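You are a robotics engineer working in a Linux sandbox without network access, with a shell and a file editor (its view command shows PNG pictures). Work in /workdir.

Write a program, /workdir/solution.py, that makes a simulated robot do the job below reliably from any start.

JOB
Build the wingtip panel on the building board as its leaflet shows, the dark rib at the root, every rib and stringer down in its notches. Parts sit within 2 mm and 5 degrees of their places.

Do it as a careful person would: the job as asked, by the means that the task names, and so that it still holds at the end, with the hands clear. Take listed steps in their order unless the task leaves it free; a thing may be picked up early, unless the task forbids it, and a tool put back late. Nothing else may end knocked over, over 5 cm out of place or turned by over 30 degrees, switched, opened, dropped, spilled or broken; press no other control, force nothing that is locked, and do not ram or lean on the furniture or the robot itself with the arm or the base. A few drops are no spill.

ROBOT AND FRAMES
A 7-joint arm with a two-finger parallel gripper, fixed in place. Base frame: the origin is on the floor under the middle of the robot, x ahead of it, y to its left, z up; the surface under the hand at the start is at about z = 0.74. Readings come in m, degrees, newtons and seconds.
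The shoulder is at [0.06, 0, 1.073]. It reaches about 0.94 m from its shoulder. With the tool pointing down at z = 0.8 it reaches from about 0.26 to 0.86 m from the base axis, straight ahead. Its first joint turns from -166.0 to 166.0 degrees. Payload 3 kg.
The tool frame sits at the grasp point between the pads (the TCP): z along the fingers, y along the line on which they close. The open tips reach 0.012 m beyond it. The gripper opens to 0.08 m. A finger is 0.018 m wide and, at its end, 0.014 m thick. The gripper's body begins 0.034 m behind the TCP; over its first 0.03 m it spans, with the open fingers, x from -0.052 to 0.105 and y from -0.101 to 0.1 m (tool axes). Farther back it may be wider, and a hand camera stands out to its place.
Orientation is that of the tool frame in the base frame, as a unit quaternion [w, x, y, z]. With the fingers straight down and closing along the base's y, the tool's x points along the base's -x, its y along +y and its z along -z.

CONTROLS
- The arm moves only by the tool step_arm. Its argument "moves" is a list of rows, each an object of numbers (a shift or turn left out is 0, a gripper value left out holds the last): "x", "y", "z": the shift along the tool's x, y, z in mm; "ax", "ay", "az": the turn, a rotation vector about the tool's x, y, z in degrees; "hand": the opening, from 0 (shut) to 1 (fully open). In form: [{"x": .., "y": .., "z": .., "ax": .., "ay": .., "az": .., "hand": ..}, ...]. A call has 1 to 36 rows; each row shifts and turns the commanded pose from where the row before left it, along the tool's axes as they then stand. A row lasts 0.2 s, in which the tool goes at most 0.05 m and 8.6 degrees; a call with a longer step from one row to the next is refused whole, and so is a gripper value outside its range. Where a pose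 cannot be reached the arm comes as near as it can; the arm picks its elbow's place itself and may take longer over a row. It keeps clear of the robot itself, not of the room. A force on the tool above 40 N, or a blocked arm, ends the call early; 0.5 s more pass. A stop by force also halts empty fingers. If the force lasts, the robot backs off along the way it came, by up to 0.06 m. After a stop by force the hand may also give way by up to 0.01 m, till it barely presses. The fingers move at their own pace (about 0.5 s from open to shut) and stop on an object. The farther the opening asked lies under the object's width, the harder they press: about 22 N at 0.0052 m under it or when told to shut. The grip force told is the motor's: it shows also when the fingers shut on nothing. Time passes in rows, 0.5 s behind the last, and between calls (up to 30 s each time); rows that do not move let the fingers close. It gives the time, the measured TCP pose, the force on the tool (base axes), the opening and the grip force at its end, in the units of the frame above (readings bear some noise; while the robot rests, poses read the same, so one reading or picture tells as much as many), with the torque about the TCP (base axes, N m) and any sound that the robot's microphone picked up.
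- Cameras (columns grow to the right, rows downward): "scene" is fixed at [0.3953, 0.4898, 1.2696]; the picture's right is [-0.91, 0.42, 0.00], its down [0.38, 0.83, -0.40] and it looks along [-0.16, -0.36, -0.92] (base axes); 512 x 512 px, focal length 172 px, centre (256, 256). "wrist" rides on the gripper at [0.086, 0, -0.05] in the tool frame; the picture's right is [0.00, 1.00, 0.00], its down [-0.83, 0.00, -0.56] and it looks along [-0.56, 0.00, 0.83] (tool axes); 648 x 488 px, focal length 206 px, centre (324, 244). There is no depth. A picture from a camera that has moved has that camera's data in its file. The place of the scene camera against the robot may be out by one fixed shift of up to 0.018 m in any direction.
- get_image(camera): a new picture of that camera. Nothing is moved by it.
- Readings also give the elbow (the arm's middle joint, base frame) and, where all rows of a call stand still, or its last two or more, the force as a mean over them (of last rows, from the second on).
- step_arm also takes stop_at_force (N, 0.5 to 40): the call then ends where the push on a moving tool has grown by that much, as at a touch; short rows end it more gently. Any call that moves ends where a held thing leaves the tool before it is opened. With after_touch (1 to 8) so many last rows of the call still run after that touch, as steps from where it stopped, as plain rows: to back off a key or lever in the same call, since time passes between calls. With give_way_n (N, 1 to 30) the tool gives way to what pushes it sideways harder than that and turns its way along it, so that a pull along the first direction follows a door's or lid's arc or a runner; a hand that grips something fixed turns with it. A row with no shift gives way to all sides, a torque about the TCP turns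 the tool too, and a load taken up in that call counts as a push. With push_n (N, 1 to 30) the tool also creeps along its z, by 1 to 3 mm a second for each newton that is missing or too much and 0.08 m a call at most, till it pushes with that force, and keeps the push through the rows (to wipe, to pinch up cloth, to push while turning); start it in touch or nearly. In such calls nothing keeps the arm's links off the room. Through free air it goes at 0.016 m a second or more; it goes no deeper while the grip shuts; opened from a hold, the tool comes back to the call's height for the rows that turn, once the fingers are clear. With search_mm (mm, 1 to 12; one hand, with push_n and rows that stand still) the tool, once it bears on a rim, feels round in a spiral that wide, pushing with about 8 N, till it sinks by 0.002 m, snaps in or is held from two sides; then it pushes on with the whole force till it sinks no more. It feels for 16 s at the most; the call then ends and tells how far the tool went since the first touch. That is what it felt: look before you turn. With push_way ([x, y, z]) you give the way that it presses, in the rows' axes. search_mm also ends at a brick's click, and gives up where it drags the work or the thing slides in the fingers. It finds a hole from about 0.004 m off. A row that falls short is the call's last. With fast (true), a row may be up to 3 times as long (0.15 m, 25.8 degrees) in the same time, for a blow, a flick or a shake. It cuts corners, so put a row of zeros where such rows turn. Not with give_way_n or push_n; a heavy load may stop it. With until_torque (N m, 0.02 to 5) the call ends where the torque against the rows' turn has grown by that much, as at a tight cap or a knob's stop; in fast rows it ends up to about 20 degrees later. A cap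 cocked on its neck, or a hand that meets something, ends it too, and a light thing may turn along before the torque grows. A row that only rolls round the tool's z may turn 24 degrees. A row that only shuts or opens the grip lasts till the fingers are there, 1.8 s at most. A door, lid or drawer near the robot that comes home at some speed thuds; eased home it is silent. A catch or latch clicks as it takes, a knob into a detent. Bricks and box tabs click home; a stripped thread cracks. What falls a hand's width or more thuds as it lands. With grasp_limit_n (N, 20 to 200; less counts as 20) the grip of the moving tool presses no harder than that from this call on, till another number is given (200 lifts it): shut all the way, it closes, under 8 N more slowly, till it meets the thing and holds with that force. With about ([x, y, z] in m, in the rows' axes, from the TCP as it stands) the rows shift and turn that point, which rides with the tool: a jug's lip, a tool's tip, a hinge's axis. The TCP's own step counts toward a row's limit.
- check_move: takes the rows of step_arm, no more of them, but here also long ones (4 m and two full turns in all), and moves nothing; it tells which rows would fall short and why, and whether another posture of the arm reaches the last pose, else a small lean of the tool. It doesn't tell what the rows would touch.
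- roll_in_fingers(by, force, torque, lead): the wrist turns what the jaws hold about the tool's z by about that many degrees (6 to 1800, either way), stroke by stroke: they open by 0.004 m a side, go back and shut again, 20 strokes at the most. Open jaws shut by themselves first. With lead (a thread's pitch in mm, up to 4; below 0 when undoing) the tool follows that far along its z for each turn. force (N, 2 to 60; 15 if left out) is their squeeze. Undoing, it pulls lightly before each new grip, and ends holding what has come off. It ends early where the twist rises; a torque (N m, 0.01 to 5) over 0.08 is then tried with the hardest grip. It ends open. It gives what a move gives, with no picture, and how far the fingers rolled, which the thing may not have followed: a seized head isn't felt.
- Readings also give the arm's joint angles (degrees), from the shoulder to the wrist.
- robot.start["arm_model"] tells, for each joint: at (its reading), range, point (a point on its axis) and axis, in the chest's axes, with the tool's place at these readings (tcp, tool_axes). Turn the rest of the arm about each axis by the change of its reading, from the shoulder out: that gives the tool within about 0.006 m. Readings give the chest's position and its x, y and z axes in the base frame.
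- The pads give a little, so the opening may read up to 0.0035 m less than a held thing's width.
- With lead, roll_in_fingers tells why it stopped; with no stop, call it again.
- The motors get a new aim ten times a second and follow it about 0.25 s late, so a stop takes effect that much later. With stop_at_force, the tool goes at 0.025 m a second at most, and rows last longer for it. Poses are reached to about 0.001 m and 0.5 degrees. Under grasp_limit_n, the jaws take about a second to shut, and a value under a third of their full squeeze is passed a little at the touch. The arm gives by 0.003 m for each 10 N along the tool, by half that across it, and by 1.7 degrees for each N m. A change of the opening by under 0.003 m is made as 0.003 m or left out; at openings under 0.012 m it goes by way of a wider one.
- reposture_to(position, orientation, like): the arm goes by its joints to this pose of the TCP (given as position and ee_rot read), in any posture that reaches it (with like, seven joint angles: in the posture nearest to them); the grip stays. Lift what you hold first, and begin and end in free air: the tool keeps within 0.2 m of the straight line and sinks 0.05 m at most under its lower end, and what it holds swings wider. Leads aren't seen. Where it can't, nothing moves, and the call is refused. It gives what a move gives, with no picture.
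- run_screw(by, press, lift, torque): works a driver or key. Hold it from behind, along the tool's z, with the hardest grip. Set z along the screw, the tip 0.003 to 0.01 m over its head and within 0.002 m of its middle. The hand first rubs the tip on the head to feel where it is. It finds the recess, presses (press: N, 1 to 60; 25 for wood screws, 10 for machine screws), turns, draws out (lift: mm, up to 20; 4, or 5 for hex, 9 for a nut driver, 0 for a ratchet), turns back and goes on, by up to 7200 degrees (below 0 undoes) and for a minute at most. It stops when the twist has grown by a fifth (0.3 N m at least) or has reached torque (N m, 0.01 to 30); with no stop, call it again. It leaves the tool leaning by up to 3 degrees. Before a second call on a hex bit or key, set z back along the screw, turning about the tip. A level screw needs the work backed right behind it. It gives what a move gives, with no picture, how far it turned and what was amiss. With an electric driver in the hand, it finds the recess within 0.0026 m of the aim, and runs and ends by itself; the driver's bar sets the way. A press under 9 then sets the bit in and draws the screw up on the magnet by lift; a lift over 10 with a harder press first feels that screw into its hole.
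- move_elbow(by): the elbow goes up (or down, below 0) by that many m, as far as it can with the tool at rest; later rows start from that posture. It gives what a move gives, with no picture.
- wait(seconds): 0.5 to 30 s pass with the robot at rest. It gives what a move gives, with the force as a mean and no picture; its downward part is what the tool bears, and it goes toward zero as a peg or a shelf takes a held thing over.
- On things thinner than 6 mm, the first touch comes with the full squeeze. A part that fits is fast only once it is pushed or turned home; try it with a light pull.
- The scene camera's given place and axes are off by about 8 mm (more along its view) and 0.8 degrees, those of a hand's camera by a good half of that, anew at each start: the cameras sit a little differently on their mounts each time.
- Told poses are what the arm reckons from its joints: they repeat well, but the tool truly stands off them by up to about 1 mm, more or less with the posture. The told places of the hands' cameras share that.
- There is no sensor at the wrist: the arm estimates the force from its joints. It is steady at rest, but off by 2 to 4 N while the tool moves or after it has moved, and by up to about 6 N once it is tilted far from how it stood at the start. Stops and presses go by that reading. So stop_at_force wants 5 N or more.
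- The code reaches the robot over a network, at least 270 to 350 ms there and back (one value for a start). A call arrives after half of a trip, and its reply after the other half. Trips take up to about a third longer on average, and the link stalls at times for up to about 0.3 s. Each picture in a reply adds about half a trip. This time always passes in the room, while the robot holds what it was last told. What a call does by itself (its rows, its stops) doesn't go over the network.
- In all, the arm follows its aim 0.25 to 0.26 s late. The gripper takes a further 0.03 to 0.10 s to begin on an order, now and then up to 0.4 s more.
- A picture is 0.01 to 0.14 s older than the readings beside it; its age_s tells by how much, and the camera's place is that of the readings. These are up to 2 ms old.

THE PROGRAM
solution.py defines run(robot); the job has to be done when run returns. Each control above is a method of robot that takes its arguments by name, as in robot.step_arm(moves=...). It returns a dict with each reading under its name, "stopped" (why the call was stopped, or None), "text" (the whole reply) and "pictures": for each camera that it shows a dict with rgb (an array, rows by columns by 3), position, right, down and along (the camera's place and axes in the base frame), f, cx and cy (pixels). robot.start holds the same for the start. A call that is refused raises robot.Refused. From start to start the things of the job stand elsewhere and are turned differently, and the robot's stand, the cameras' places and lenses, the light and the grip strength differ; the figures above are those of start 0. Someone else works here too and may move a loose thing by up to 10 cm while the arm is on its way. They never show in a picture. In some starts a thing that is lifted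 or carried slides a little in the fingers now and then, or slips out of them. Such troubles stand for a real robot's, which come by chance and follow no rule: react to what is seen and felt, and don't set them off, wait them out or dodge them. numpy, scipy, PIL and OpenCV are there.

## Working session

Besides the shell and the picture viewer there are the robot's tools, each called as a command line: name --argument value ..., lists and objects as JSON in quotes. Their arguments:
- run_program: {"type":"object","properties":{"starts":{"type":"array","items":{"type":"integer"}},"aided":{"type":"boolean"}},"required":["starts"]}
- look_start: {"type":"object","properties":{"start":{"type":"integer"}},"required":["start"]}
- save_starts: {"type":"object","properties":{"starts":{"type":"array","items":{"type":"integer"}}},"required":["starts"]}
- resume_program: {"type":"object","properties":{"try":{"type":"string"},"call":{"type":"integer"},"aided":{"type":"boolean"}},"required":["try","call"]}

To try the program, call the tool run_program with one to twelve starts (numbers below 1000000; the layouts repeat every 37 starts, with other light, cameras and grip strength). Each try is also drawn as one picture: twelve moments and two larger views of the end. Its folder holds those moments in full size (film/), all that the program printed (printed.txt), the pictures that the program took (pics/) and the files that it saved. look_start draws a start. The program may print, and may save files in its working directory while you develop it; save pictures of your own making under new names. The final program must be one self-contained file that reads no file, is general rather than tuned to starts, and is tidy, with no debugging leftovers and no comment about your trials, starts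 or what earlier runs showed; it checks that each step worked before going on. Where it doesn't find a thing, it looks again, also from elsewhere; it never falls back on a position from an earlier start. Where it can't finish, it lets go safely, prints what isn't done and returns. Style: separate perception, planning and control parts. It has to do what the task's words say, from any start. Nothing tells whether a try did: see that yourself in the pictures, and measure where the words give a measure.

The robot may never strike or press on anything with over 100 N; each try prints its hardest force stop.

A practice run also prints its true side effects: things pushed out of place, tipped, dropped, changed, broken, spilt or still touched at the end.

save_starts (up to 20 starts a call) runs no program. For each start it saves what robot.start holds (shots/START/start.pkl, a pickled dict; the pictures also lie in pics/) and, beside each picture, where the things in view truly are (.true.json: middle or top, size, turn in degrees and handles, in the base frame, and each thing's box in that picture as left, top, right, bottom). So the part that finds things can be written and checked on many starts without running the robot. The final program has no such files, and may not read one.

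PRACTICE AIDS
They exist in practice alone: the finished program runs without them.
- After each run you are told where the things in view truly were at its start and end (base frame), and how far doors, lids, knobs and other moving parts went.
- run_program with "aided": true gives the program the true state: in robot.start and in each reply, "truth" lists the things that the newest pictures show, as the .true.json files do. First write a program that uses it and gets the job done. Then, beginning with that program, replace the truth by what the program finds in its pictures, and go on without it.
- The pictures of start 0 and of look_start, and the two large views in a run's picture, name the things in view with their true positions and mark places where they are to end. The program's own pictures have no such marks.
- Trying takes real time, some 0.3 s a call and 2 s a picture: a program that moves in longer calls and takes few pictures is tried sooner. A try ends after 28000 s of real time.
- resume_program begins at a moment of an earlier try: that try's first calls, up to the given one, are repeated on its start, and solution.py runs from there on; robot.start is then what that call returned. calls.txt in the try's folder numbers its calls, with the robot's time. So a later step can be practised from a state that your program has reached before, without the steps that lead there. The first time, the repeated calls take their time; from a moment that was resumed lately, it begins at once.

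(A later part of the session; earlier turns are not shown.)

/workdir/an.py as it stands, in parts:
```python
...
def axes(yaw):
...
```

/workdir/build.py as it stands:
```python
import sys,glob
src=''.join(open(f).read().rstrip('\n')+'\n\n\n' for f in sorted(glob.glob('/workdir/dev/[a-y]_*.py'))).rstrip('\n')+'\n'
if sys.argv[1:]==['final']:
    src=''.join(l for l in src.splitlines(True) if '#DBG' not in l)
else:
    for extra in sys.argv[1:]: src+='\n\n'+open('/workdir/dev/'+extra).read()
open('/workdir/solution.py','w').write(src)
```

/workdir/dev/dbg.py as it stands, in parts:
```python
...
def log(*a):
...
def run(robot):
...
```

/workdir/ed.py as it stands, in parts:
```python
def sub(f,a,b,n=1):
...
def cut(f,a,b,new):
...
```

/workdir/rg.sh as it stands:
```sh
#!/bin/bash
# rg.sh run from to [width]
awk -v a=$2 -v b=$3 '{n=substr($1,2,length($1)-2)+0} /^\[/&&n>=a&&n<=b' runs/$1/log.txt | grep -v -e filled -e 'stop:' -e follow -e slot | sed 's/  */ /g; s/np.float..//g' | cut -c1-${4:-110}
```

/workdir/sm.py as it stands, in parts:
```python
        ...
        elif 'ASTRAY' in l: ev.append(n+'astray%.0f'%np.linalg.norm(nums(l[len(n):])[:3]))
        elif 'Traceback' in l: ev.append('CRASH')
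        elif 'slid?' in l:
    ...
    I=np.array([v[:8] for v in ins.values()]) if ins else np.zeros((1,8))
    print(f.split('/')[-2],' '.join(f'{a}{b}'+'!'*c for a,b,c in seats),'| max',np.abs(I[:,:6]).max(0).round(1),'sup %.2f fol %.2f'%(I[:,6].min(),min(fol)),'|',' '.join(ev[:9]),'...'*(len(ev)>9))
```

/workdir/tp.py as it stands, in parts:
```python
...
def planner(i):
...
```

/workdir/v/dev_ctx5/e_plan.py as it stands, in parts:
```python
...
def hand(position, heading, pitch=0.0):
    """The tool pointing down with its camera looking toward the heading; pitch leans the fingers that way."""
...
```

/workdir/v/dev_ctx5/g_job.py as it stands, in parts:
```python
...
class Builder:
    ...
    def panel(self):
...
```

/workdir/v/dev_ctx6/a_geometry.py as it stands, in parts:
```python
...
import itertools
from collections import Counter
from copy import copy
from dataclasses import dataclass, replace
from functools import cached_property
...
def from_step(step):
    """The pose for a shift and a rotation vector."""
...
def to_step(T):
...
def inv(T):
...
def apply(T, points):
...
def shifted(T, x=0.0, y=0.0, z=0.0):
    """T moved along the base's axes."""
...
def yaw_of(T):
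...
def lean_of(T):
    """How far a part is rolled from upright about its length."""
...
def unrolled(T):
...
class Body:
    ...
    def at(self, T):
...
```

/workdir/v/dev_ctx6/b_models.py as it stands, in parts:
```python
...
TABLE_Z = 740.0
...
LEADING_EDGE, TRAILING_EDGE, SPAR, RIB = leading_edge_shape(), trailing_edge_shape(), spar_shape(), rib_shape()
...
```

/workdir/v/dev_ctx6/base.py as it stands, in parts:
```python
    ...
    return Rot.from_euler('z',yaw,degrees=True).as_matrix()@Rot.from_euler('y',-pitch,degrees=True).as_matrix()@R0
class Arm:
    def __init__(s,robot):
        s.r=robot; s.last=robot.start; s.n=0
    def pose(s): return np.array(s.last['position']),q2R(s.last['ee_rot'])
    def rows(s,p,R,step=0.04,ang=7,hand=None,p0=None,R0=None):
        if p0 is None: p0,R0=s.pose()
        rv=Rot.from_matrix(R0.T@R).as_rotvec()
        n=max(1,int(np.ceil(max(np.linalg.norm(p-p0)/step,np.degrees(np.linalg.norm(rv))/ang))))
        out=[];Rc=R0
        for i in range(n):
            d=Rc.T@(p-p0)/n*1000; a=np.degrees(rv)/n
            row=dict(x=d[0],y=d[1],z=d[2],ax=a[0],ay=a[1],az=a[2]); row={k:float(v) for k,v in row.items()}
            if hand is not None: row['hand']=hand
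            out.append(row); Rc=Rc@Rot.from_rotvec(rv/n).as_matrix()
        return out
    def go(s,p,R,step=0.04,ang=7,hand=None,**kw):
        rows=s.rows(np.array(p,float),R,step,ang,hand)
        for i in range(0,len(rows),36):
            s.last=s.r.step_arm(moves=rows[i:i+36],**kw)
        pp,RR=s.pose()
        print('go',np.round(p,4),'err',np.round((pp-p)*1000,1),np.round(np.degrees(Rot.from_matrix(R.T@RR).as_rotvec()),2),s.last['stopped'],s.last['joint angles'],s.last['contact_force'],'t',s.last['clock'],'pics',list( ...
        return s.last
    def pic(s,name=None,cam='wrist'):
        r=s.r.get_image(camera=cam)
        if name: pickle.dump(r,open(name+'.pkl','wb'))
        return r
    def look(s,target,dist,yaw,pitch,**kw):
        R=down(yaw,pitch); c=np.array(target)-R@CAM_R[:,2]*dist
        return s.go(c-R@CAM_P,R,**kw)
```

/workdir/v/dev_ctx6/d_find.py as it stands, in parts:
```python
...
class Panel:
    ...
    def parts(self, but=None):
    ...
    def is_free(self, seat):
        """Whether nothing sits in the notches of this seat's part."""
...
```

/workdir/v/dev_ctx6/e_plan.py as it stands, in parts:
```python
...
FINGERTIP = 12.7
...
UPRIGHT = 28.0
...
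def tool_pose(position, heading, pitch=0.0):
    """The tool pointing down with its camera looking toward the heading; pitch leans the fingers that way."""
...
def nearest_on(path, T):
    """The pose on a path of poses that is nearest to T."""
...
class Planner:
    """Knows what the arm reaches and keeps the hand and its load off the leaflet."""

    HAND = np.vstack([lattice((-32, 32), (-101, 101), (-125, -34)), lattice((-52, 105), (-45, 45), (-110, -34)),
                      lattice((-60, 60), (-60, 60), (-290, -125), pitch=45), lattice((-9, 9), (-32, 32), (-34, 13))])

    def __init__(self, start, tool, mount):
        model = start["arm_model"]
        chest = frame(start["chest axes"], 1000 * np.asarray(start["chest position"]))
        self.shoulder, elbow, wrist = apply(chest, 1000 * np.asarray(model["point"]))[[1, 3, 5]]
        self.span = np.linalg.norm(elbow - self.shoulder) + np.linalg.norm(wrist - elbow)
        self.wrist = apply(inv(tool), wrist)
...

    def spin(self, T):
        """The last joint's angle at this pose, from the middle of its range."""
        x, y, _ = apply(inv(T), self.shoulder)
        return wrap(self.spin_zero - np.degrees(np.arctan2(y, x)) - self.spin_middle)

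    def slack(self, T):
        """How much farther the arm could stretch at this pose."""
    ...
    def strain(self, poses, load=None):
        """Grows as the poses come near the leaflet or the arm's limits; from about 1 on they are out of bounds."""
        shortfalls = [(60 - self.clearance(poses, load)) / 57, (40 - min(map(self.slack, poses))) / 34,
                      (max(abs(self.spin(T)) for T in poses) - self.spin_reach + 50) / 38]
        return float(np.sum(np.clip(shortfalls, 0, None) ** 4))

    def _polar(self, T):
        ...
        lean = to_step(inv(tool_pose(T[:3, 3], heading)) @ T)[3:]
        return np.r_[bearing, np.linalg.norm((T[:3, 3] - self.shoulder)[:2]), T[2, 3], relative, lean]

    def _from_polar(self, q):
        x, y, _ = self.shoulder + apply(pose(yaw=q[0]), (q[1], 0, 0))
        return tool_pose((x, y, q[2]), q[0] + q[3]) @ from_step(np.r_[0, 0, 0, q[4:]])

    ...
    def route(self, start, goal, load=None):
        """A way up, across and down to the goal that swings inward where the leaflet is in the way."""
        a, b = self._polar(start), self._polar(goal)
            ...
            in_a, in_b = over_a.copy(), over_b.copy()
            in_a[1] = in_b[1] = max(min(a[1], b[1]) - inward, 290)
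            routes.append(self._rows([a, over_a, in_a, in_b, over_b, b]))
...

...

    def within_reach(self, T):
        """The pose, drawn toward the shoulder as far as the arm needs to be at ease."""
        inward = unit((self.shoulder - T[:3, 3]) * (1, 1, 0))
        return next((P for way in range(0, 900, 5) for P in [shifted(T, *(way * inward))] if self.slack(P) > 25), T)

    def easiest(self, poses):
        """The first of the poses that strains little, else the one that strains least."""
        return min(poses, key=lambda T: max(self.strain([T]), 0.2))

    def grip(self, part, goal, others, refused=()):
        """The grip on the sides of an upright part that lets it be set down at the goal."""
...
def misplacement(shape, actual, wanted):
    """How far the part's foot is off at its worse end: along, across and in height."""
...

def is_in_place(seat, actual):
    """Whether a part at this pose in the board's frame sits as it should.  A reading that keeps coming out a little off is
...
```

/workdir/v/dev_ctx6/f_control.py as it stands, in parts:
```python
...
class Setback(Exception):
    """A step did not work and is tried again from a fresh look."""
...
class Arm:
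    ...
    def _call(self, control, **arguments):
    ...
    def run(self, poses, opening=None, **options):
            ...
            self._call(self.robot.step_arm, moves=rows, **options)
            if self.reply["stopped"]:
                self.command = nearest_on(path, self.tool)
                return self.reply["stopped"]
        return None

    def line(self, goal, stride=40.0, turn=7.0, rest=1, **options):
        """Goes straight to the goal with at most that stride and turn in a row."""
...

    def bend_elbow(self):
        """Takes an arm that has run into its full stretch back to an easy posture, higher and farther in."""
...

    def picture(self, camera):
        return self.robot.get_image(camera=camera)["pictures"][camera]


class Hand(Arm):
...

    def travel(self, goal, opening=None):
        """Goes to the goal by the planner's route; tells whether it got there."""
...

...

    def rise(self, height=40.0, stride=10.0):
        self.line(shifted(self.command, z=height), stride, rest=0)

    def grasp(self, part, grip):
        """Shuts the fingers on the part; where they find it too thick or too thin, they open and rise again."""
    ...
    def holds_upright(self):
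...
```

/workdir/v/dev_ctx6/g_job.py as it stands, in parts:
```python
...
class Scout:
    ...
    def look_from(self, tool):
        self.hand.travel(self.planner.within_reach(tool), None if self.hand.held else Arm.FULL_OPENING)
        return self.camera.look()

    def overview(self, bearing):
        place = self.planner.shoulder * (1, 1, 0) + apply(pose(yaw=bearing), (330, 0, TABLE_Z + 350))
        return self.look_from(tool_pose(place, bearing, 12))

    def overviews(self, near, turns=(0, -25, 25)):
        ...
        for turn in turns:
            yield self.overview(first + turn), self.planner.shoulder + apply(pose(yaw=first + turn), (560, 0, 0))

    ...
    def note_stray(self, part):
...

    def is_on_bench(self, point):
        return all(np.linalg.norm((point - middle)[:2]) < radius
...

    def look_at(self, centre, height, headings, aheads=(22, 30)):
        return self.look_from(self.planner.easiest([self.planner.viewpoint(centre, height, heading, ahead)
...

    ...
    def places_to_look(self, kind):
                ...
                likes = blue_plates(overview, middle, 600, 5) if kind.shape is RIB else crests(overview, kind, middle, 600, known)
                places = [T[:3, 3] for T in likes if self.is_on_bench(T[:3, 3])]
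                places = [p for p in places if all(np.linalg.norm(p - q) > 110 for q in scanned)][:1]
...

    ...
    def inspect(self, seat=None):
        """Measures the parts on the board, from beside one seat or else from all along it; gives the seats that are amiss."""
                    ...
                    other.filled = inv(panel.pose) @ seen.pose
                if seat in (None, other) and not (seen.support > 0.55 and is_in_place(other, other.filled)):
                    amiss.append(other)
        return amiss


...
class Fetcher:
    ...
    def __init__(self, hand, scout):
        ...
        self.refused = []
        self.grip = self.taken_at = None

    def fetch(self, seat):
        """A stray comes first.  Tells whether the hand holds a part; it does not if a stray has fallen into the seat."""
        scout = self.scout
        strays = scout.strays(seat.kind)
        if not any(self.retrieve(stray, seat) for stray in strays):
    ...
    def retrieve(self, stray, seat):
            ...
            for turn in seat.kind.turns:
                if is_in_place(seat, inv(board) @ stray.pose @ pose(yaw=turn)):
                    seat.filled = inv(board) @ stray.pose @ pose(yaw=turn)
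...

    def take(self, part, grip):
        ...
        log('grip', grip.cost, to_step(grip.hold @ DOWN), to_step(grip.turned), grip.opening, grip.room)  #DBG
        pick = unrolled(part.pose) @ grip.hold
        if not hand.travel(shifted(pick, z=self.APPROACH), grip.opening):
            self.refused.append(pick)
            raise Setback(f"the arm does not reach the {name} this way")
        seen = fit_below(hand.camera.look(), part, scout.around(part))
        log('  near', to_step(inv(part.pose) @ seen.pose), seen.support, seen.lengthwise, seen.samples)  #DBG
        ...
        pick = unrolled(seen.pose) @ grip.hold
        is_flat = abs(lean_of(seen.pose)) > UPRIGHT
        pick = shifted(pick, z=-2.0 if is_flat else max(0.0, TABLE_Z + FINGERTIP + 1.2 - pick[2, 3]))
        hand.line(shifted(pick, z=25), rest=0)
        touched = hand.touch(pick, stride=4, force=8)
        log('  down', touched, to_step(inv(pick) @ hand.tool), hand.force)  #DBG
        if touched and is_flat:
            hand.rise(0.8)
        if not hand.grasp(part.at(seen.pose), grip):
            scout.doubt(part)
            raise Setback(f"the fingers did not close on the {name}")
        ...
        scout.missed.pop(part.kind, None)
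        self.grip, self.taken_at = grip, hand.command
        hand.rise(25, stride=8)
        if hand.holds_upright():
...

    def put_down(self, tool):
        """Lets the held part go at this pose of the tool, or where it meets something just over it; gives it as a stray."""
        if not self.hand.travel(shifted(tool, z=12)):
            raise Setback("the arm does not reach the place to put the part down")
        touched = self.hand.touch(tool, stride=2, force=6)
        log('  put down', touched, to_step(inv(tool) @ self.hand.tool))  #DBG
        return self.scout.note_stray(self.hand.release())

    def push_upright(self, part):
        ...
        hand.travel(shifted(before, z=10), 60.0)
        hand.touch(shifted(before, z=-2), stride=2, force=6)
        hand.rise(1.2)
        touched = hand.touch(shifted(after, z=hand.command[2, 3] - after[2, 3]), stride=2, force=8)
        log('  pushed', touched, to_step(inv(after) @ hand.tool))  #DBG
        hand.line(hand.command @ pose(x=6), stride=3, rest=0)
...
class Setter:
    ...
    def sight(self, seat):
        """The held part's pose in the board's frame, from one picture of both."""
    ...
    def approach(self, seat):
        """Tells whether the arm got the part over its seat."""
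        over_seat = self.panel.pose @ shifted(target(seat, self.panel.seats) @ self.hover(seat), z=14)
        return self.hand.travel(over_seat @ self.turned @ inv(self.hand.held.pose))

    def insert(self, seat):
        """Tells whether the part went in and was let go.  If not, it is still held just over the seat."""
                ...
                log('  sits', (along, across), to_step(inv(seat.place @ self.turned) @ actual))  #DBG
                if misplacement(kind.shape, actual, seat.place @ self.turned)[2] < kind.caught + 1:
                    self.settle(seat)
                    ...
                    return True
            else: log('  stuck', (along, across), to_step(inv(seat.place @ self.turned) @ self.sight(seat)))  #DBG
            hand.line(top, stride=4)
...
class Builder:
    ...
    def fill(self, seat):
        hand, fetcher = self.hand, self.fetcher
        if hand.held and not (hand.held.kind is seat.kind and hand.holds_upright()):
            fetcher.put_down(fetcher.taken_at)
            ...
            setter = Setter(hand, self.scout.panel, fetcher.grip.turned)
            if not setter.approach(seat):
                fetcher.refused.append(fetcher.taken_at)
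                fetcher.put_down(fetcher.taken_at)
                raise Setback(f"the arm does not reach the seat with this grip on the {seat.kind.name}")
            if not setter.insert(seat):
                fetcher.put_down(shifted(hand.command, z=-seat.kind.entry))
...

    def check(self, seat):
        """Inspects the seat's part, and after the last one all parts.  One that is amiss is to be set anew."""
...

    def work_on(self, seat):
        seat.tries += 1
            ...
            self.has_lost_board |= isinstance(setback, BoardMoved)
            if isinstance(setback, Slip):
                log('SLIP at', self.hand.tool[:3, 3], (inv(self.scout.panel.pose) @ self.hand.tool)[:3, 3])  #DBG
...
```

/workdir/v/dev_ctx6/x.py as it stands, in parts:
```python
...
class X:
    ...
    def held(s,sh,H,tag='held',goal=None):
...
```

```bash
cd /workdir && cat > /tmp/e.py <<'EOF'
from ed import *
sub(A,"from collections import Counter\n","from collections import Counter\nfrom contextlib import suppress\n")
sub(F,'''class Arm:
''','''class OutOfReach(Setback):
    def __init__(self):
        super().__init__("the arm does not reach a pose that it needs")


class Arm:
''')
sub(F,'''            if self.reply["stopped"]:
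                self.command = nearest_on(path, self.tool)
                return self.reply["stopped"]
''','''            stopped = self.reply["stopped"]
            if stopped:
                self.command = self.tool if "measured" in stopped else nearest_on(path, self.tool)
                return stopped
            if "out of reach" in self.reply["text"]:
                log('OUTOFREACH', self.joints, [l for l in self.reply['text'].split('\\n') if 'reach' in l])  #DBG
                self.command = self.tool
                raise OutOfReach()
''')
cut(F,"    def bend_elbow(self):","    def picture(",'''    def raise_elbow(self):
        self._call(self.robot.move_elbow, by=0.3)

    def reposture(self, T, like):
        x, y, z, w = Rotation.from_matrix(T[:3, :3]).as_quat().tolist()
        self._call(self.robot.reposture_to, position=(T[:3, 3] / 1000).tolist(), orientation=[w, x, y, z], like=like)
        self.command = self.tool

''')
cut(F,"    def travel(self","    def rise(",'''    def ease_posture(self):
        """Keeps the elbow over the arm's line.  An arm that is twisted or fully stretched starts afresh from high up."""
        _, lift, twist, bend, *_ = self.joints
        if abs(twist) > 100 or bend < 27 or lift < -75:
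            log('UNWIND', self.joints)  #DBG
            bearing = self.planner.bearing(self.tool[:3, 3])
            rest = tool_pose(self.planner.point_at(bearing, 500, TABLE_Z + 340), bearing)
            Arm.run(self, [shifted(self.command, z=20)])
            with suppress(OutOfReach):
                Arm.run(self, self.planner.route(self.command, rest, self.held))
            self.reposture(rest, [bearing, 0, 0, 128, 0, 53, 0])
        elif abs(twist) > 28:
            self.raise_elbow()

    def travel(self, goal, opening=None):
        """Goes to the goal by the planner's route."""
        for _ in range(3):
            with suppress(OutOfReach):
                self.ease_posture()
                self.run(self.planner.route(self.command, goal, self.held) + [goal], opening)
                astray = to_step(inv(self.command) @ self.tool)
                if np.linalg.norm(astray) < 2.5:
                    self.command = self.command @ from_step(0.4 * astray)
                    return
                log('ASTRAY', astray, self.joints)  #DBG
                self.command = self.tool
        raise OutOfReach()

    def touch(self, goal, stride, force):
        """Goes gently toward the goal; tells whether it met something on the way."""
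        return bool(self.line(goal, stride, stop_at_force=force))

    def touch_down(self, tool):
        """Creeps down to the surface that the fingertips are about to meet at this pose, and lifts them just off it."""
        if self.touch(shifted(tool, z=4), 4, 8) or self.touch(shifted(tool, z=-2), 0.8, 6):
            self.rise(1.0)

''')
sub(F,"            Arm.run(self, [shifted(self.command, z=20)])\n","")
sub(E,'''    def spin(self, T):''','''    def point_at(self, bearing, radius, height):
        return apply(pose(*self.shoulder[:2], height, yaw=bearing), (radius, 0, 0))

    def radius(self, T):
        return np.linalg.norm((T[:3, 3] - self.shoulder)[:2])

    def spin(self, T):''')
sub(E,'''(40 - min(map(self.slack, poses))) / 34,
''','''(40 - min(map(self.slack, poses))) / 34,
                      (self.NEAREST + 50 - min(map(self.radius, poses))) / 50,
''')
sub(E,'''    HAND = np.vstack''','''    NEAREST = 290.0
    HAND = np.vstack''')
sub(E,"np.r_[bearing, np.linalg.norm((T[:3, 3] - self.shoulder)[:2]), T[2, 3], relative, lean]","np.r_[bearing, self.radius(T), T[2, 3], relative, lean]")
sub(E,'''        x, y, _ = self.shoulder + apply(pose(yaw=q[0]), (q[1], 0, 0))
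        return tool_pose((x, y, q[2]), q[0] + q[3])''','''        return tool_pose(self.point_at(*q[:3]), q[0] + q[3])''')
sub(E,"inward, 290)","inward, self.NEAREST)")
cut(E,"    def within_reach(","    def easiest(",'''    def within_reach(self, T):
        """The pose, moved toward the shoulder or away from it as far as the arm needs to be at ease."""
        q = self._polar(T)
        radii = np.arange(max(q[1], self.NEAREST + 20), self.NEAREST, -5)
        return next((P for radius in radii for P in [self._from_polar(np.r_[q[0], radius, q[2:]])] if self.slack(P) > 25), T)

''')
sub(G,'''        self.hand.travel(self.planner.within_reach(tool), None if self.hand.held else Arm.FULL_OPENING)
''','''        with suppress(OutOfReach):
            self.hand.travel(self.planner.within_reach(tool), None if self.hand.held else Arm.FULL_OPENING)
''')
sub(G,'''        place = self.planner.shoulder * (1, 1, 0) + apply(pose(yaw=bearing), (330, 0, TABLE_Z + 350))
        return self.look_from(tool_pose(place, bearing, 12))''','''        return self.look_from(tool_pose(self.planner.point_at(bearing, 330, TABLE_Z + 350), bearing, 12))''')
sub(G,"self.planner.shoulder + apply(pose(yaw=first + turn), (560, 0, 0))","self.planner.point_at(first + turn, 560, TABLE_Z)")
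cut(G,"    def is_on_bench(","    def look_at(",'''    def is_on_bench(self, T):
        return np.linalg.norm((T - self.panel.pose)[:2, 3]) < 620 and 380 < self.planner.radius(T) < 900

''')
sub(G,"self.is_on_bench(T[:3, 3])","self.is_on_bench(T)")
sub(G,'''        pick = unrolled(part.pose) @ grip.hold
        if not hand.travel(shifted(pick, z=self.APPROACH), grip.opening):
            self.refused.append(pick)
            raise Setback(f"the arm does not reach the {name} this way")
''','''        self.grip, self.taken_at = grip, unrolled(part.pose) @ grip.hold
        hand.travel(shifted(self.taken_at, z=self.APPROACH), grip.opening)
''')
cut(G,"        is_flat = abs(lean_of(seen.pose))","        if not hand.grasp(",'''        hand.line(shifted(pick, z=25), rest=0)
        if abs(lean_of(seen.pose)) > UPRIGHT:
            hand.touch_down(pick)
        else:
            hand.touch(shifted(pick, z=max(0.0, TABLE_Z + FINGERTIP + 1.2 - pick[2, 3])), stride=4, force=8)
        log('  down', to_step(inv(pick) @ hand.tool), hand.force)  #DBG
''')
sub(G,"        self.grip, self.taken_at = grip, hand.command\n","        self.taken_at = hand.command\n")
sub(G,'''        if not self.hand.travel(shifted(tool, z=12)):
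            raise Setback("the arm does not reach the place to put the part down")
        touched = self.hand.touch(tool, stride=2, force=6)
        log('  put down', touched, to_step''','''        self.hand.travel(shifted(tool, z=12))
        self.hand.touch(tool, stride=2, force=6)
        log('  put down', to_step''')
sub(G,'''        hand.touch(shifted(before, z=-2), stride=2, force=6)
        hand.rise(1.2)
        touched = hand.touch(shifted(after, z=hand.command[2, 3] - after[2, 3]), stride=2, force=8)
        log('  pushed', touched, to_step''','''        hand.touch_down(before)
        hand.touch(shifted(after, z=hand.command[2, 3] - after[2, 3]), stride=2, force=8)
        log('  pushed', to_step''')
sub(G,'''        """Tells whether the arm got the part over its seat."""
''','')
sub(G,"        return self.hand.travel(over_seat","        self.hand.travel(over_seat")
sub(G,'''            if not setter.approach(seat):
                fetcher.refused.append(fetcher.taken_at)
                fetcher.put_down(fetcher.taken_at)
                raise Setback(f"the arm does not reach the seat with this grip on the {seat.kind.name}")
''','''            setter.approach(seat)
''')
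sub(G,'''        if hand.held and not (hand.held.kind is seat.kind and hand.holds_upright()):''','''        if hand.held and not (hand.held.kind is seat.kind and hand.holds_upright() and fetcher.grip_serves):''')
sub(G,'''        self.grip = self.taken_at = None
''','''        self.grip = self.taken_at = None

    @property
    def grip_serves(self):
        return all(T is not self.taken_at for T in self.refused)
''')
sub(G,'''            if isinstance(setback, Slip):''','''            if isinstance(setback, OutOfReach) and self.fetcher.taken_at is not None:
                self.fetcher.refused.append(self.fetcher.taken_at)
            if isinstance(setback, Slip):''')
sub(G,'''            else: log('  stuck', (along, across), to_step(inv(seat.place @ self.turned) @ self.sight(seat)))  #DBG''','''            log('  stuck', (along, across))  #DBG''')
sub('/workdir/sm.py',"        elif 'Traceback'","        elif 'UNWIND' in l: ev.append(n+'unwind')\n        elif 'OUTOFREACH' in l: ev.append(n+'oor')\n        elif 'AMISS' in l: ev.append(n+'amiss')\n        elif '40 N' in l: ev.append(n+'40N')\n        elif 'Traceback'")
sub('/workdir/sm.py',"    print(f.split","    try: J=np.array([[float(x) for x in l.split()[2:9]] for l in open(f[:-7]+'joints.txt')]); ev.insert(0,'j3 %d..%d'%(J[:,2].min(),J[:,2].max()))\n    except Exception: pass\n    print(f.split")
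EOF
PYTHONPATH=. python3 /tmp/e.py && python3 build.py dbg.py && python3 -m pyflakes solution.py 2>&1 | head; grep -n '^\[.*DOWN\|align' runs/031_start44/log.txt | head -24 | cut -c1-130;  ./rg.sh 031_start44 19 26 150; ./rg.sh 031_start46 19 45 130
```

```text
python3.13: No module named pyflakes
19:[26]   align 0 [ 0.03 -0.62 13.41  0.07 -0.22  0.35] 0.04 1.59
23:[28]   align 1 [ 0.25 -0.2  -0.11 -0.01 -0.24 -0.44] 0.26 1.40
27:[30]   align 2 [ 0.01  0.35  0.25  0.01 -0.11  0.06] 0.01 0.51
31:[32]   align 3 [-0.44 -0.33 -0.45 -0.05 -0.14  0.06] 0.44 0.50
35:[34]   align 4 [ 0.24 -0.28  0.23 -0.01 -0.13  0.05] 0.24 0.42
40:[36]   align 5 [-0.63  0.03 -0.01 -0.03 -0.12  0.07] 0.63 0.21
45:[38]   align 6 [-0.46  0.11  0.25 -0.03 -0.12  0.06] 0.46 0.26
49:[40]   align 7 [-0.27  0.17 -0.46 -0.02 -0.11  0.07] 0.27 0.35
51:[41] DOWN True 6.71 8.14 [ 0.2 -0.1  0.8] [ 0.02 -0.15 -0.03]
53:[43] DOWN True 5.21 8.54 [-0.1  0.2  0.2] [-0.22 -0.05 -0.08]
54:[45] DOWN False 5.51 5.34 [-0.3  0.7  0. ] [-0.08  0.06  0.04]
64:[48]   align 0 [ 0.73 -0.09 -1.15 -0.24 -1.18  0.06] 0.76 0.27
69:[50]   align 1 [ 0.22  0.38  0.66  0.14 -0.15  0.03] 0.22 0.47
74:[52]   align 2 [ 0.31  0.39  0.76  0.14 -0.15  0.03] 0.31 0.46
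79:[54]   align 3 [ 0.56  0.31  0.34  0.12 -0.11  0.03] 0.56 0.39
84:[56]   align 4 [ 0.3   0.14 -0.23  0.1  -0.11  0.02] 0.30 0.19
86:[57] DOWN True 7.26 7.87 [ 1.1 -2.2  0.3] [ 0.3  -0.06  0.02]
88:[59] DOWN True 5.36 7.97 [ 1.8 -1.6 -0.8] [0.17 0.15 0.01]
89:[61] DOWN False 5.16 5.17 [ 1.4 -0.1  1.1] [0.06 0.27 0.06]
99:[64]   align 0 [ 0.16 -1.02  0.06  0.14  0.62  0.1 ] 0.17 1.30
104:[66]   align 1 [-0.22  0.38  0.31 -0.12  0.27 -0.08] 0.22 0.61
109:[68]   align 2 [ 0.33 -0.48 -0.16 -0.12  0.27  0.05] 0.33 0.61
114:[70]   align 3 [-0.2   0.45  0.07 -0.12  0.29  0.05] 0.21 0.59
119:[72]   align 4 [ 0.18 -0.33  0.39 -0.07  0.27  0.05] 0.18 0.46
[19] near [-0. -0.48 -0.01 -0.42 0.11 0. ] 0.96 0.91 241.43
[21] down False [ 0.2 -0.11 0.29 -0.05 0.06 -0.01] [-0.9 0.3 0. ]
[22] shut 21.10 22.00 [-0.8 0.2 -0.2]
[24] HOLD [ 0.15 -0.11 0.27 0.19 -0.02 0.04] 0.96 0.90 21.10
[26] hold [ 0.01 -0.03 -0.22 0.21 -0.11 0.02] 0.90 0.75 21.10
[26] align 0 [ 0.03 -0.62 13.41 0.07 -0.22 0.35] 0.04 1.59
[19] near [ 0.07 -0.08 0.17 -0.08 -0. -0.01] 0.96 0.94 219.10
[21] down False [ 0.21 -0.77 0.08 0.23 0.09 -0.01] [-1.5 -0.4 1.5]
[22] shut 21.10 22.00 [-1.6 -0.4 1.5]
[24] slid? 0.90 0.66 0.92 0.75 [ 0.35 0.33 -0.35]
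[24] HOLD [ 0.35 0.09 0.24 0.2 -0.35 -0.07] 0.90 0.66 21.10
[26] slid? 0.86 0.48 0.86 0.46 [ 0.05 -0.28 0.02]
[26] hold [ 0.05 -0.15 -0.25 -0.05 -0.02 0.04] 0.86 0.48 21.10
[26] align 0 [ 1.16 -0.1 13.67 -0.32 -0. 0.07] 1.16 0.31
[28] slid? 0.86 0.58 0.86 0.60 [-0.02 0.1 -0.04]
[28] hold [-0.01 0.02 0.07 0.13 -0.04 -0.01] 0.86 0.58 21.10
[28] align 1 [-0.31 0.04 -0.62 0.06 -0.22 -0.12] 0.31 0.38
[30] hold [-0.01 -0.05 0.33 0.16 0.13 0.05] 0.90 0.74 21.10
[30] align 2 [-0.21 -0.22 0.37 0.22 -0.11 0.05] 0.21 0.36
[32] hold [-0.04 -0.06 0.24 -0.02 0.09 0.04] 0.88 0.84 21.10
[32] align 3 [-0.2 -0.16 0.2 0.15 -0.05 0.07] 0.20 0.36
[34] hold [-0. 0.01 -0.05 0.04 -0.03 0. ] 0.88 0.77 21.10
[34] align 4 [-0.12 -0.2 0.27 0.29 -0.03 0.03] 0.12 0.27
[35] DOWN False 7.04 6.46 [-0.7 -1.5 1.3] [ 0.4 -0.34 0.08]
[36] slid? 0.89 0.59 0.88 0.56 [ 0.02 -0.2 0.24]
[36] hold [ 0.02 0.03 -0.17 -0.15 0.23 -0.01] 0.89 0.59 21.10
[36] sits (0, 0) [-0.35 0.09 6.21 0.14 0.53 0.04]
[38] hold [-0.05 -0.13 0.61 0.1 0.27 0.08] 0.87 0.82 21.10
[38] align 0 [-0.2 -0.04 0.58 0.21 0.44 0.08] 0.21 0.26
[40] slid? 0.83 0.73 0.86 0.57 [ 0.04 -0.56 -0.25]
[40] hold [ 0.01 0.03 -0.17 0.07 -0.09 -0.02] 0.83 0.73 21.10
[40] align 1 [-0.03 0.23 0.25 0.02 -0.04 -0.11] 0.03 0.53
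[42] slid? 0.84 0.79 0.84 0.84 [-0.03 0.35 0.16]
[42] hold [-0.01 -0.05 0.14 -0.04 0.07 0.02] 0.84 0.79 21.10
[42] align 2 [-0.12 0.03 0.33 0.18 0.26 0.04] 0.12 0.15
[43] DOWN True 6.86 8.20 [-2.5 -0.2 0.7] [ 0.07 -0.29 -0.04]
[45] DOWN True 5.06 8.62 [-0.3 -0.2 -0.5] [ 0.07 -0.19 -0.19]
```

```bash
cd /workdir && grep -e DOWN -e ' sits' -e stuck -e ' hold' runs/031_start44/log.txt | sed 's/  */ /g' | awk '{n=substr($1,2,length($1)-2)+0} n>=40&&n<=100' | grep -B1 -e DOWN -e sits -e stuck | cut -c1-100; for r in runs/031*; do grep -e ' sits' $r/log.txt | head -2 | sed 's/  */ /g' | tr '\n' ' '; echo; done
```

```text
[40] hold [ 0.02 -0.01 0.01 0. 0. -0. ] 0.91 0.75 21.10
[41] DOWN True 6.71 8.14 [ 0.2 -0.1 0.8] [ 0.02 -0.15 -0.03]
[43] DOWN True 5.21 8.54 [-0.1 0.2 0.2] [-0.22 -0.05 -0.08]
[45] DOWN False 5.51 5.34 [-0.3 0.7 0. ] [-0.08 0.06 0.04]
[46] hold [ 0.14 -0.04 -0.4 -0.12 -1.08 -0. ] 0.87 0.35 21.10
[46] sits (0, 0) [ 0.52 -0.02 4.42 -0.15 -1.22 0.07]
--
[56] hold [ 0.05 0. -0.02 -0.03 0.01 0.01] 0.90 0.61 21.10
[57] DOWN True 7.26 7.87 [ 1.1 -2.2 0.3] [ 0.3 -0.06 0.02]
[59] DOWN True 5.36 7.97 [ 1.8 -1.6 -0.8] [0.17 0.15 0.01]
[61] DOWN False 5.16 5.17 [ 1.4 -0.1 1.1] [0.06 0.27 0.06]
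[62] hold [ 0.11 -0. -0.04 0.03 0.72 0.07] 0.83 0.61 21.10
[62] sits (0, 0) [ 0.38 -0.6 5.07 0.14 0.95 0.12]
--
[76] hold [-0.13 0.02 0.05 0.07 -0.01 0. ] 0.90 0.68 21.10
[77] DOWN True 7.88 8.32 [ 1.2 -1. 0.7] [-0.05 -0.03 -0.01]
[79] DOWN True 5.78 8.03 [ 1.6 -0.2 0.3] [ 0.01 0.14 -0.01]
[81] DOWN False 5.68 4.52 [1. 1.1 0.3] [-0.15 0.22 0.1 ]
[82] hold [ 0.04 0.01 -0.03 -0. -0.24 -0.06] 0.84 0.49 21.10
[82] sits (0, 0.4) [ 0.75 -0.25 4.5 -0.02 0.03 -0.01]
[36] sits (0, 0) [-0.17 -0.25 5.17 0.03 0.08 0.04] [62] sits (0, 0) [-0.02 0.69 -1.31 -0.01 0.37 -0.06] 
[38] sits (0, 0) [ 0.16 0.13 4.08 -0.03 -0.83 0.05] [62] sits (0, 0) [ 0.03 0.07 1.18 0.62 0.13 -0.01] 
[34] sits (0, 0) [ 0.08 0.04 3.81 -0.28 -0.29 0.05] [56] sits (0, 0) [-0.46 0.01 3.4 0.19 -0.03 -0.04] 
[34] sits (0, 0) [ 0.34 -0.07 2.76 0.16 -0.07 -0.01] [62] sits (0, 0) [ 0.42 0.42 2.59 -0.09 0.27 -0.06] 
[32] sits (0, 0) [-0.19 0.07 5.16 0.5 0.36 0.02] [64] sits (0, 0) [ 0.15 0.38 2.64 -0.09 -0.26 0.08] 
[36] sits (0, 0) [-0.09 -0.01 4.62 0.06 -0.07 -0.02] [64] sits (0, 0) [-0.33 0.72 3.38 -0.17 -0.11 0.02] 
[50] sits (0, 0) [-0.19 -0.08 5.22 -0.07 -0.25 0.08] [78] sits (0, 0) [-0.04 0.32 3.72 0.26 0.02 0.01] 
[30] sits (0, 0) [ 0.13 0.05 4.95 0.54 -0.03 -0.04] [52] sits (0, 0) [ 0.2 0.48 4.27 -0.36 -0.15 0.05] 
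[46] sits (0, 0) [ 0.52 -0.02 4.42 -0.15 -1.22 0.07] [62] sits (0, 0) [ 0.38 -0.6 5.07 0.14 0.95 0.12] 
[58] sits (0, 0) [ 0.29 -0.07 0.49 0.14 -0.02 -0.08] [80] sits (0, 0) [-0.21 0.39 2.25 0.16 0.06 0.02] 
[36] sits (0, 0) [-0.35 0.09 6.21 0.14 0.53 0.04] [48] sits (0, 0) [-0.27 -0.29 5.04 0.04 -0.05 -0.02] 
[42] sits (0, 0) [-0.17 -0.04 2.39 0.2 -0.25 -0.04] [78] sits (0, 0) [-0.16 0.2 3.14 0.22 -0.07 0.04] 
```

```bash
cd /workdir && python3 - <<'EOF'
import glob,re,numpy as np
rows={}
for f in glob.glob('runs/03[13]_*/log.txt'):
    for l in open(f):
        if 'INSPECT' in l:
            k=l.split('INSPECT')[1].split(' at')[0]; x=[float(v) for v in re.findall(r'-?\d+\.?\d*(?:e-?\d+)?',l.split(' mm')[1])]
            rows.setdefault((k,l.strip().endswith('J')),[]).append(x)
np.set_printoptions(precision=2,suppress=True,linewidth=200)
for k,v in sorted(rows.items()):
    v=np.array(v); print(k,len(v),'mis max',v[:,9:12].max(0),'p99',np.percentile(v[:,9:12],97,axis=0),'roll',np.abs(v[:,3]).max(),'sup',v[:,6].min(),'n',v[:,8].min())
EOF
grep -H 'left the tool' runs/0*/log.txt | cut -c1-60
```

```text
(' dark rib', False) 95 mis max [0.92 0.74 1.27] p99 [0.68 0.7  1.06] roll 0.69 sup 0.68 n 14.5
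(' dark rib', True) 27 mis max [0.87 0.77 0.93] p99 [0.73 0.65 0.86] roll 0.67 sup 0.72 n 238.2
(' leading edge', False) 123 mis max [0.71 1.73 1.26] p99 [0.58 1.13 1.16] roll 4.21 sup 0.77 n 340.68
(' leading edge', True) 27 mis max [0.6  1.69 1.14] p99 [0.48 1.22 1.09] roll 3.43 sup 0.82 n 448.15
(' rib', False) 266 mis max [1.21 1.2  1.34] p99 [0.81 0.85 1.14] roll 1.13 sup 0.0 n 0.0
(' rib', True) 134 mis max [1.14 0.99 1.15] p99 [1.03 0.74 0.86] roll 0.65 sup 0.78 n 220.05
(' spar', False) 109 mis max [0.88 1.21 0.88] p99 [0.5  0.86 0.74] roll 2.56 sup 0.86 n 300.18
(' spar', True) 27 mis max [0.66 0.81 0.99] p99 [0.6  0.63 0.94] roll 2.51 sup 0.86 n 375.75
(' stringer', False) 13 mis max [0.39 1.23 0.49] p99 [0.38 1.22 0.46] roll 2.52 sup 0.85 n 454.0
(' stringer', True) 52 mis max [0.82 1.44 1.78] p99 [0.74 1.11 1.48] roll 2.41 sup 0.79 n 335.85
(' trailing edge', False) 137 mis max [0.87 1.29 1.45] p99 [0.67 0.88 1.25] roll 1.58 sup 0.82 n 376.02
(' trailing edge', True) 27 mis max [0.9  0.64 0.92] p99 [0.9  0.58 0.86] roll 1.48 sup 0.84 n 391.05
runs/022_start1/log.txt:[27]    stop: stopped in row 3: the 
runs/023_start10/log.txt:[153]    stop: stopped in row 4: th
runs/027_start20/log.txt:[23]    stop: stopped in row 4: the
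runs/027_start22/log.txt:[31]    stop: stopped in row 3: the
runs/029_start22/log.txt:[228]    stop: stopped in row 4: th
```

```bash
cd /workdir && cat > /tmp/e.py <<'EOF'
from ed import *
cut(E,"def is_in_place(",None,'''def is_in_place(seat, actual, slack=0.0):
    """Whether a part at this pose in the board's frame sits as it should, give or take the slack on each of its axes."""
    off = misplacement(seat.kind.shape, actual, seat.place)
    return bool(np.all(off < np.add((1.6, 1.8, 1.9), slack))) and abs(lean_of(actual)) < 4.5 + 3 * np.min(slack)


def presses(seat):
    """The points on a part's top at which it stands too high, the worst first: each as it is, and how far it should sink."""
    shape, found = seat.kind.shape, []
    for x in (-50, 10, 62) if shape is RIB else (-112, 0, 112):
        top = (x, 0, shape.points[np.abs(shape.points[:, 0] - x) < 9, 2].max())
        point = apply(seat.filled, top)
        found.append((point, point[2] - apply(seat.place, top)[2]))
    return sorted((press for press in found if press[1] > 0.8), key=lambda press: -press[1])
''')
sub(G,'''                if seat in (None, other) and not (seen.support > 0.55 and is_in_place(other, other.filled)):
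                    amiss.append(other)
''','''                if seat in (None, other):
                    if seen.support <= 0.55 or not is_in_place(other, other.filled, 0.2 * other.faults):
                        amiss.append(other)
                elif seen.support > 0.7 and seen.samples > 200 and not is_in_place(other, other.filled, 1.0):
                    amiss.append(other)
''')
sub(G,"if is_in_place(seat, inv(board) @ stray.pose @ pose(yaw=turn)):","if not seat.faults and is_in_place(seat, inv(board) @ stray.pose @ pose(yaw=turn), (1, 1, 6)):")
cut(G,"    def check(self, seat):","    def work_on(",'''    def press_down(self, seat):
        """Presses a part down with the shut fingers where it stands too high."""
        hand, board = self.hand, self.scout.panel.pose
        for point, excess in presses(seat):
            tool = hand.planner.easiest([tool_pose(apply(board, point) + (0, 0, FINGERTIP), yaw_of(board @ seat.place) + turn, pitch)
                                         for pitch in (0, -14) for turn in (0, 180)])
            hand.travel(shifted(tool, z=8), 0.0)
            hand.touch(shifted(tool, z=-excess - 1.5), stride=1.2, force=8)
            log('  pressed', point, excess, to_step(inv(tool) @ hand.tool)[:3])  #DBG
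            hand.rise()

    def check(self, seat):
        """Inspects the seat's part, and after the last one all parts.  One that is amiss is pressed down or set anew."""
        scout, panel = self.scout, self.scout.panel
        amiss = scout.inspect(seat)
        if not amiss and all(s.is_checked or s is seat for s in panel.seats):
            amiss = scout.inspect()
        seat.is_checked = True
        for other in amiss:
            print(f"the {other} does not sit as it should")
            log('AMISS', other)  #DBG
            other.is_checked, other.faults = False, other.faults + 1
        for other in amiss:
            is_only_high = presses(other) and is_in_place(other, other.filled, (1, 1, 7))
            if is_only_high and (other.faults % 2 or not panel.is_free(other)):
                self.press_down(other)
            elif panel.is_free(other):
                scout.note_stray(other.kind.at(panel.pose @ other.filled))
                other.filled = None

''')
sub(G,"kind.caught + 1:","kind.caught + 1.5:")
EOF
PYTHONPATH=. python3 /tmp/e.py && cat > dev/e9a.py <<'EOF'
SEED=1; MAXTRIES=7
def PLAN(rng):
    mode=lambda: ('lift',float(0.3+0.45*rng.random()))
    return {0:mode(),1:mode(),2:mode(),3:mode(),4:mode(),'last':4}
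EOF
python3 build.py e9a.py e9.py dbg.py
```

```text
(no output)
```

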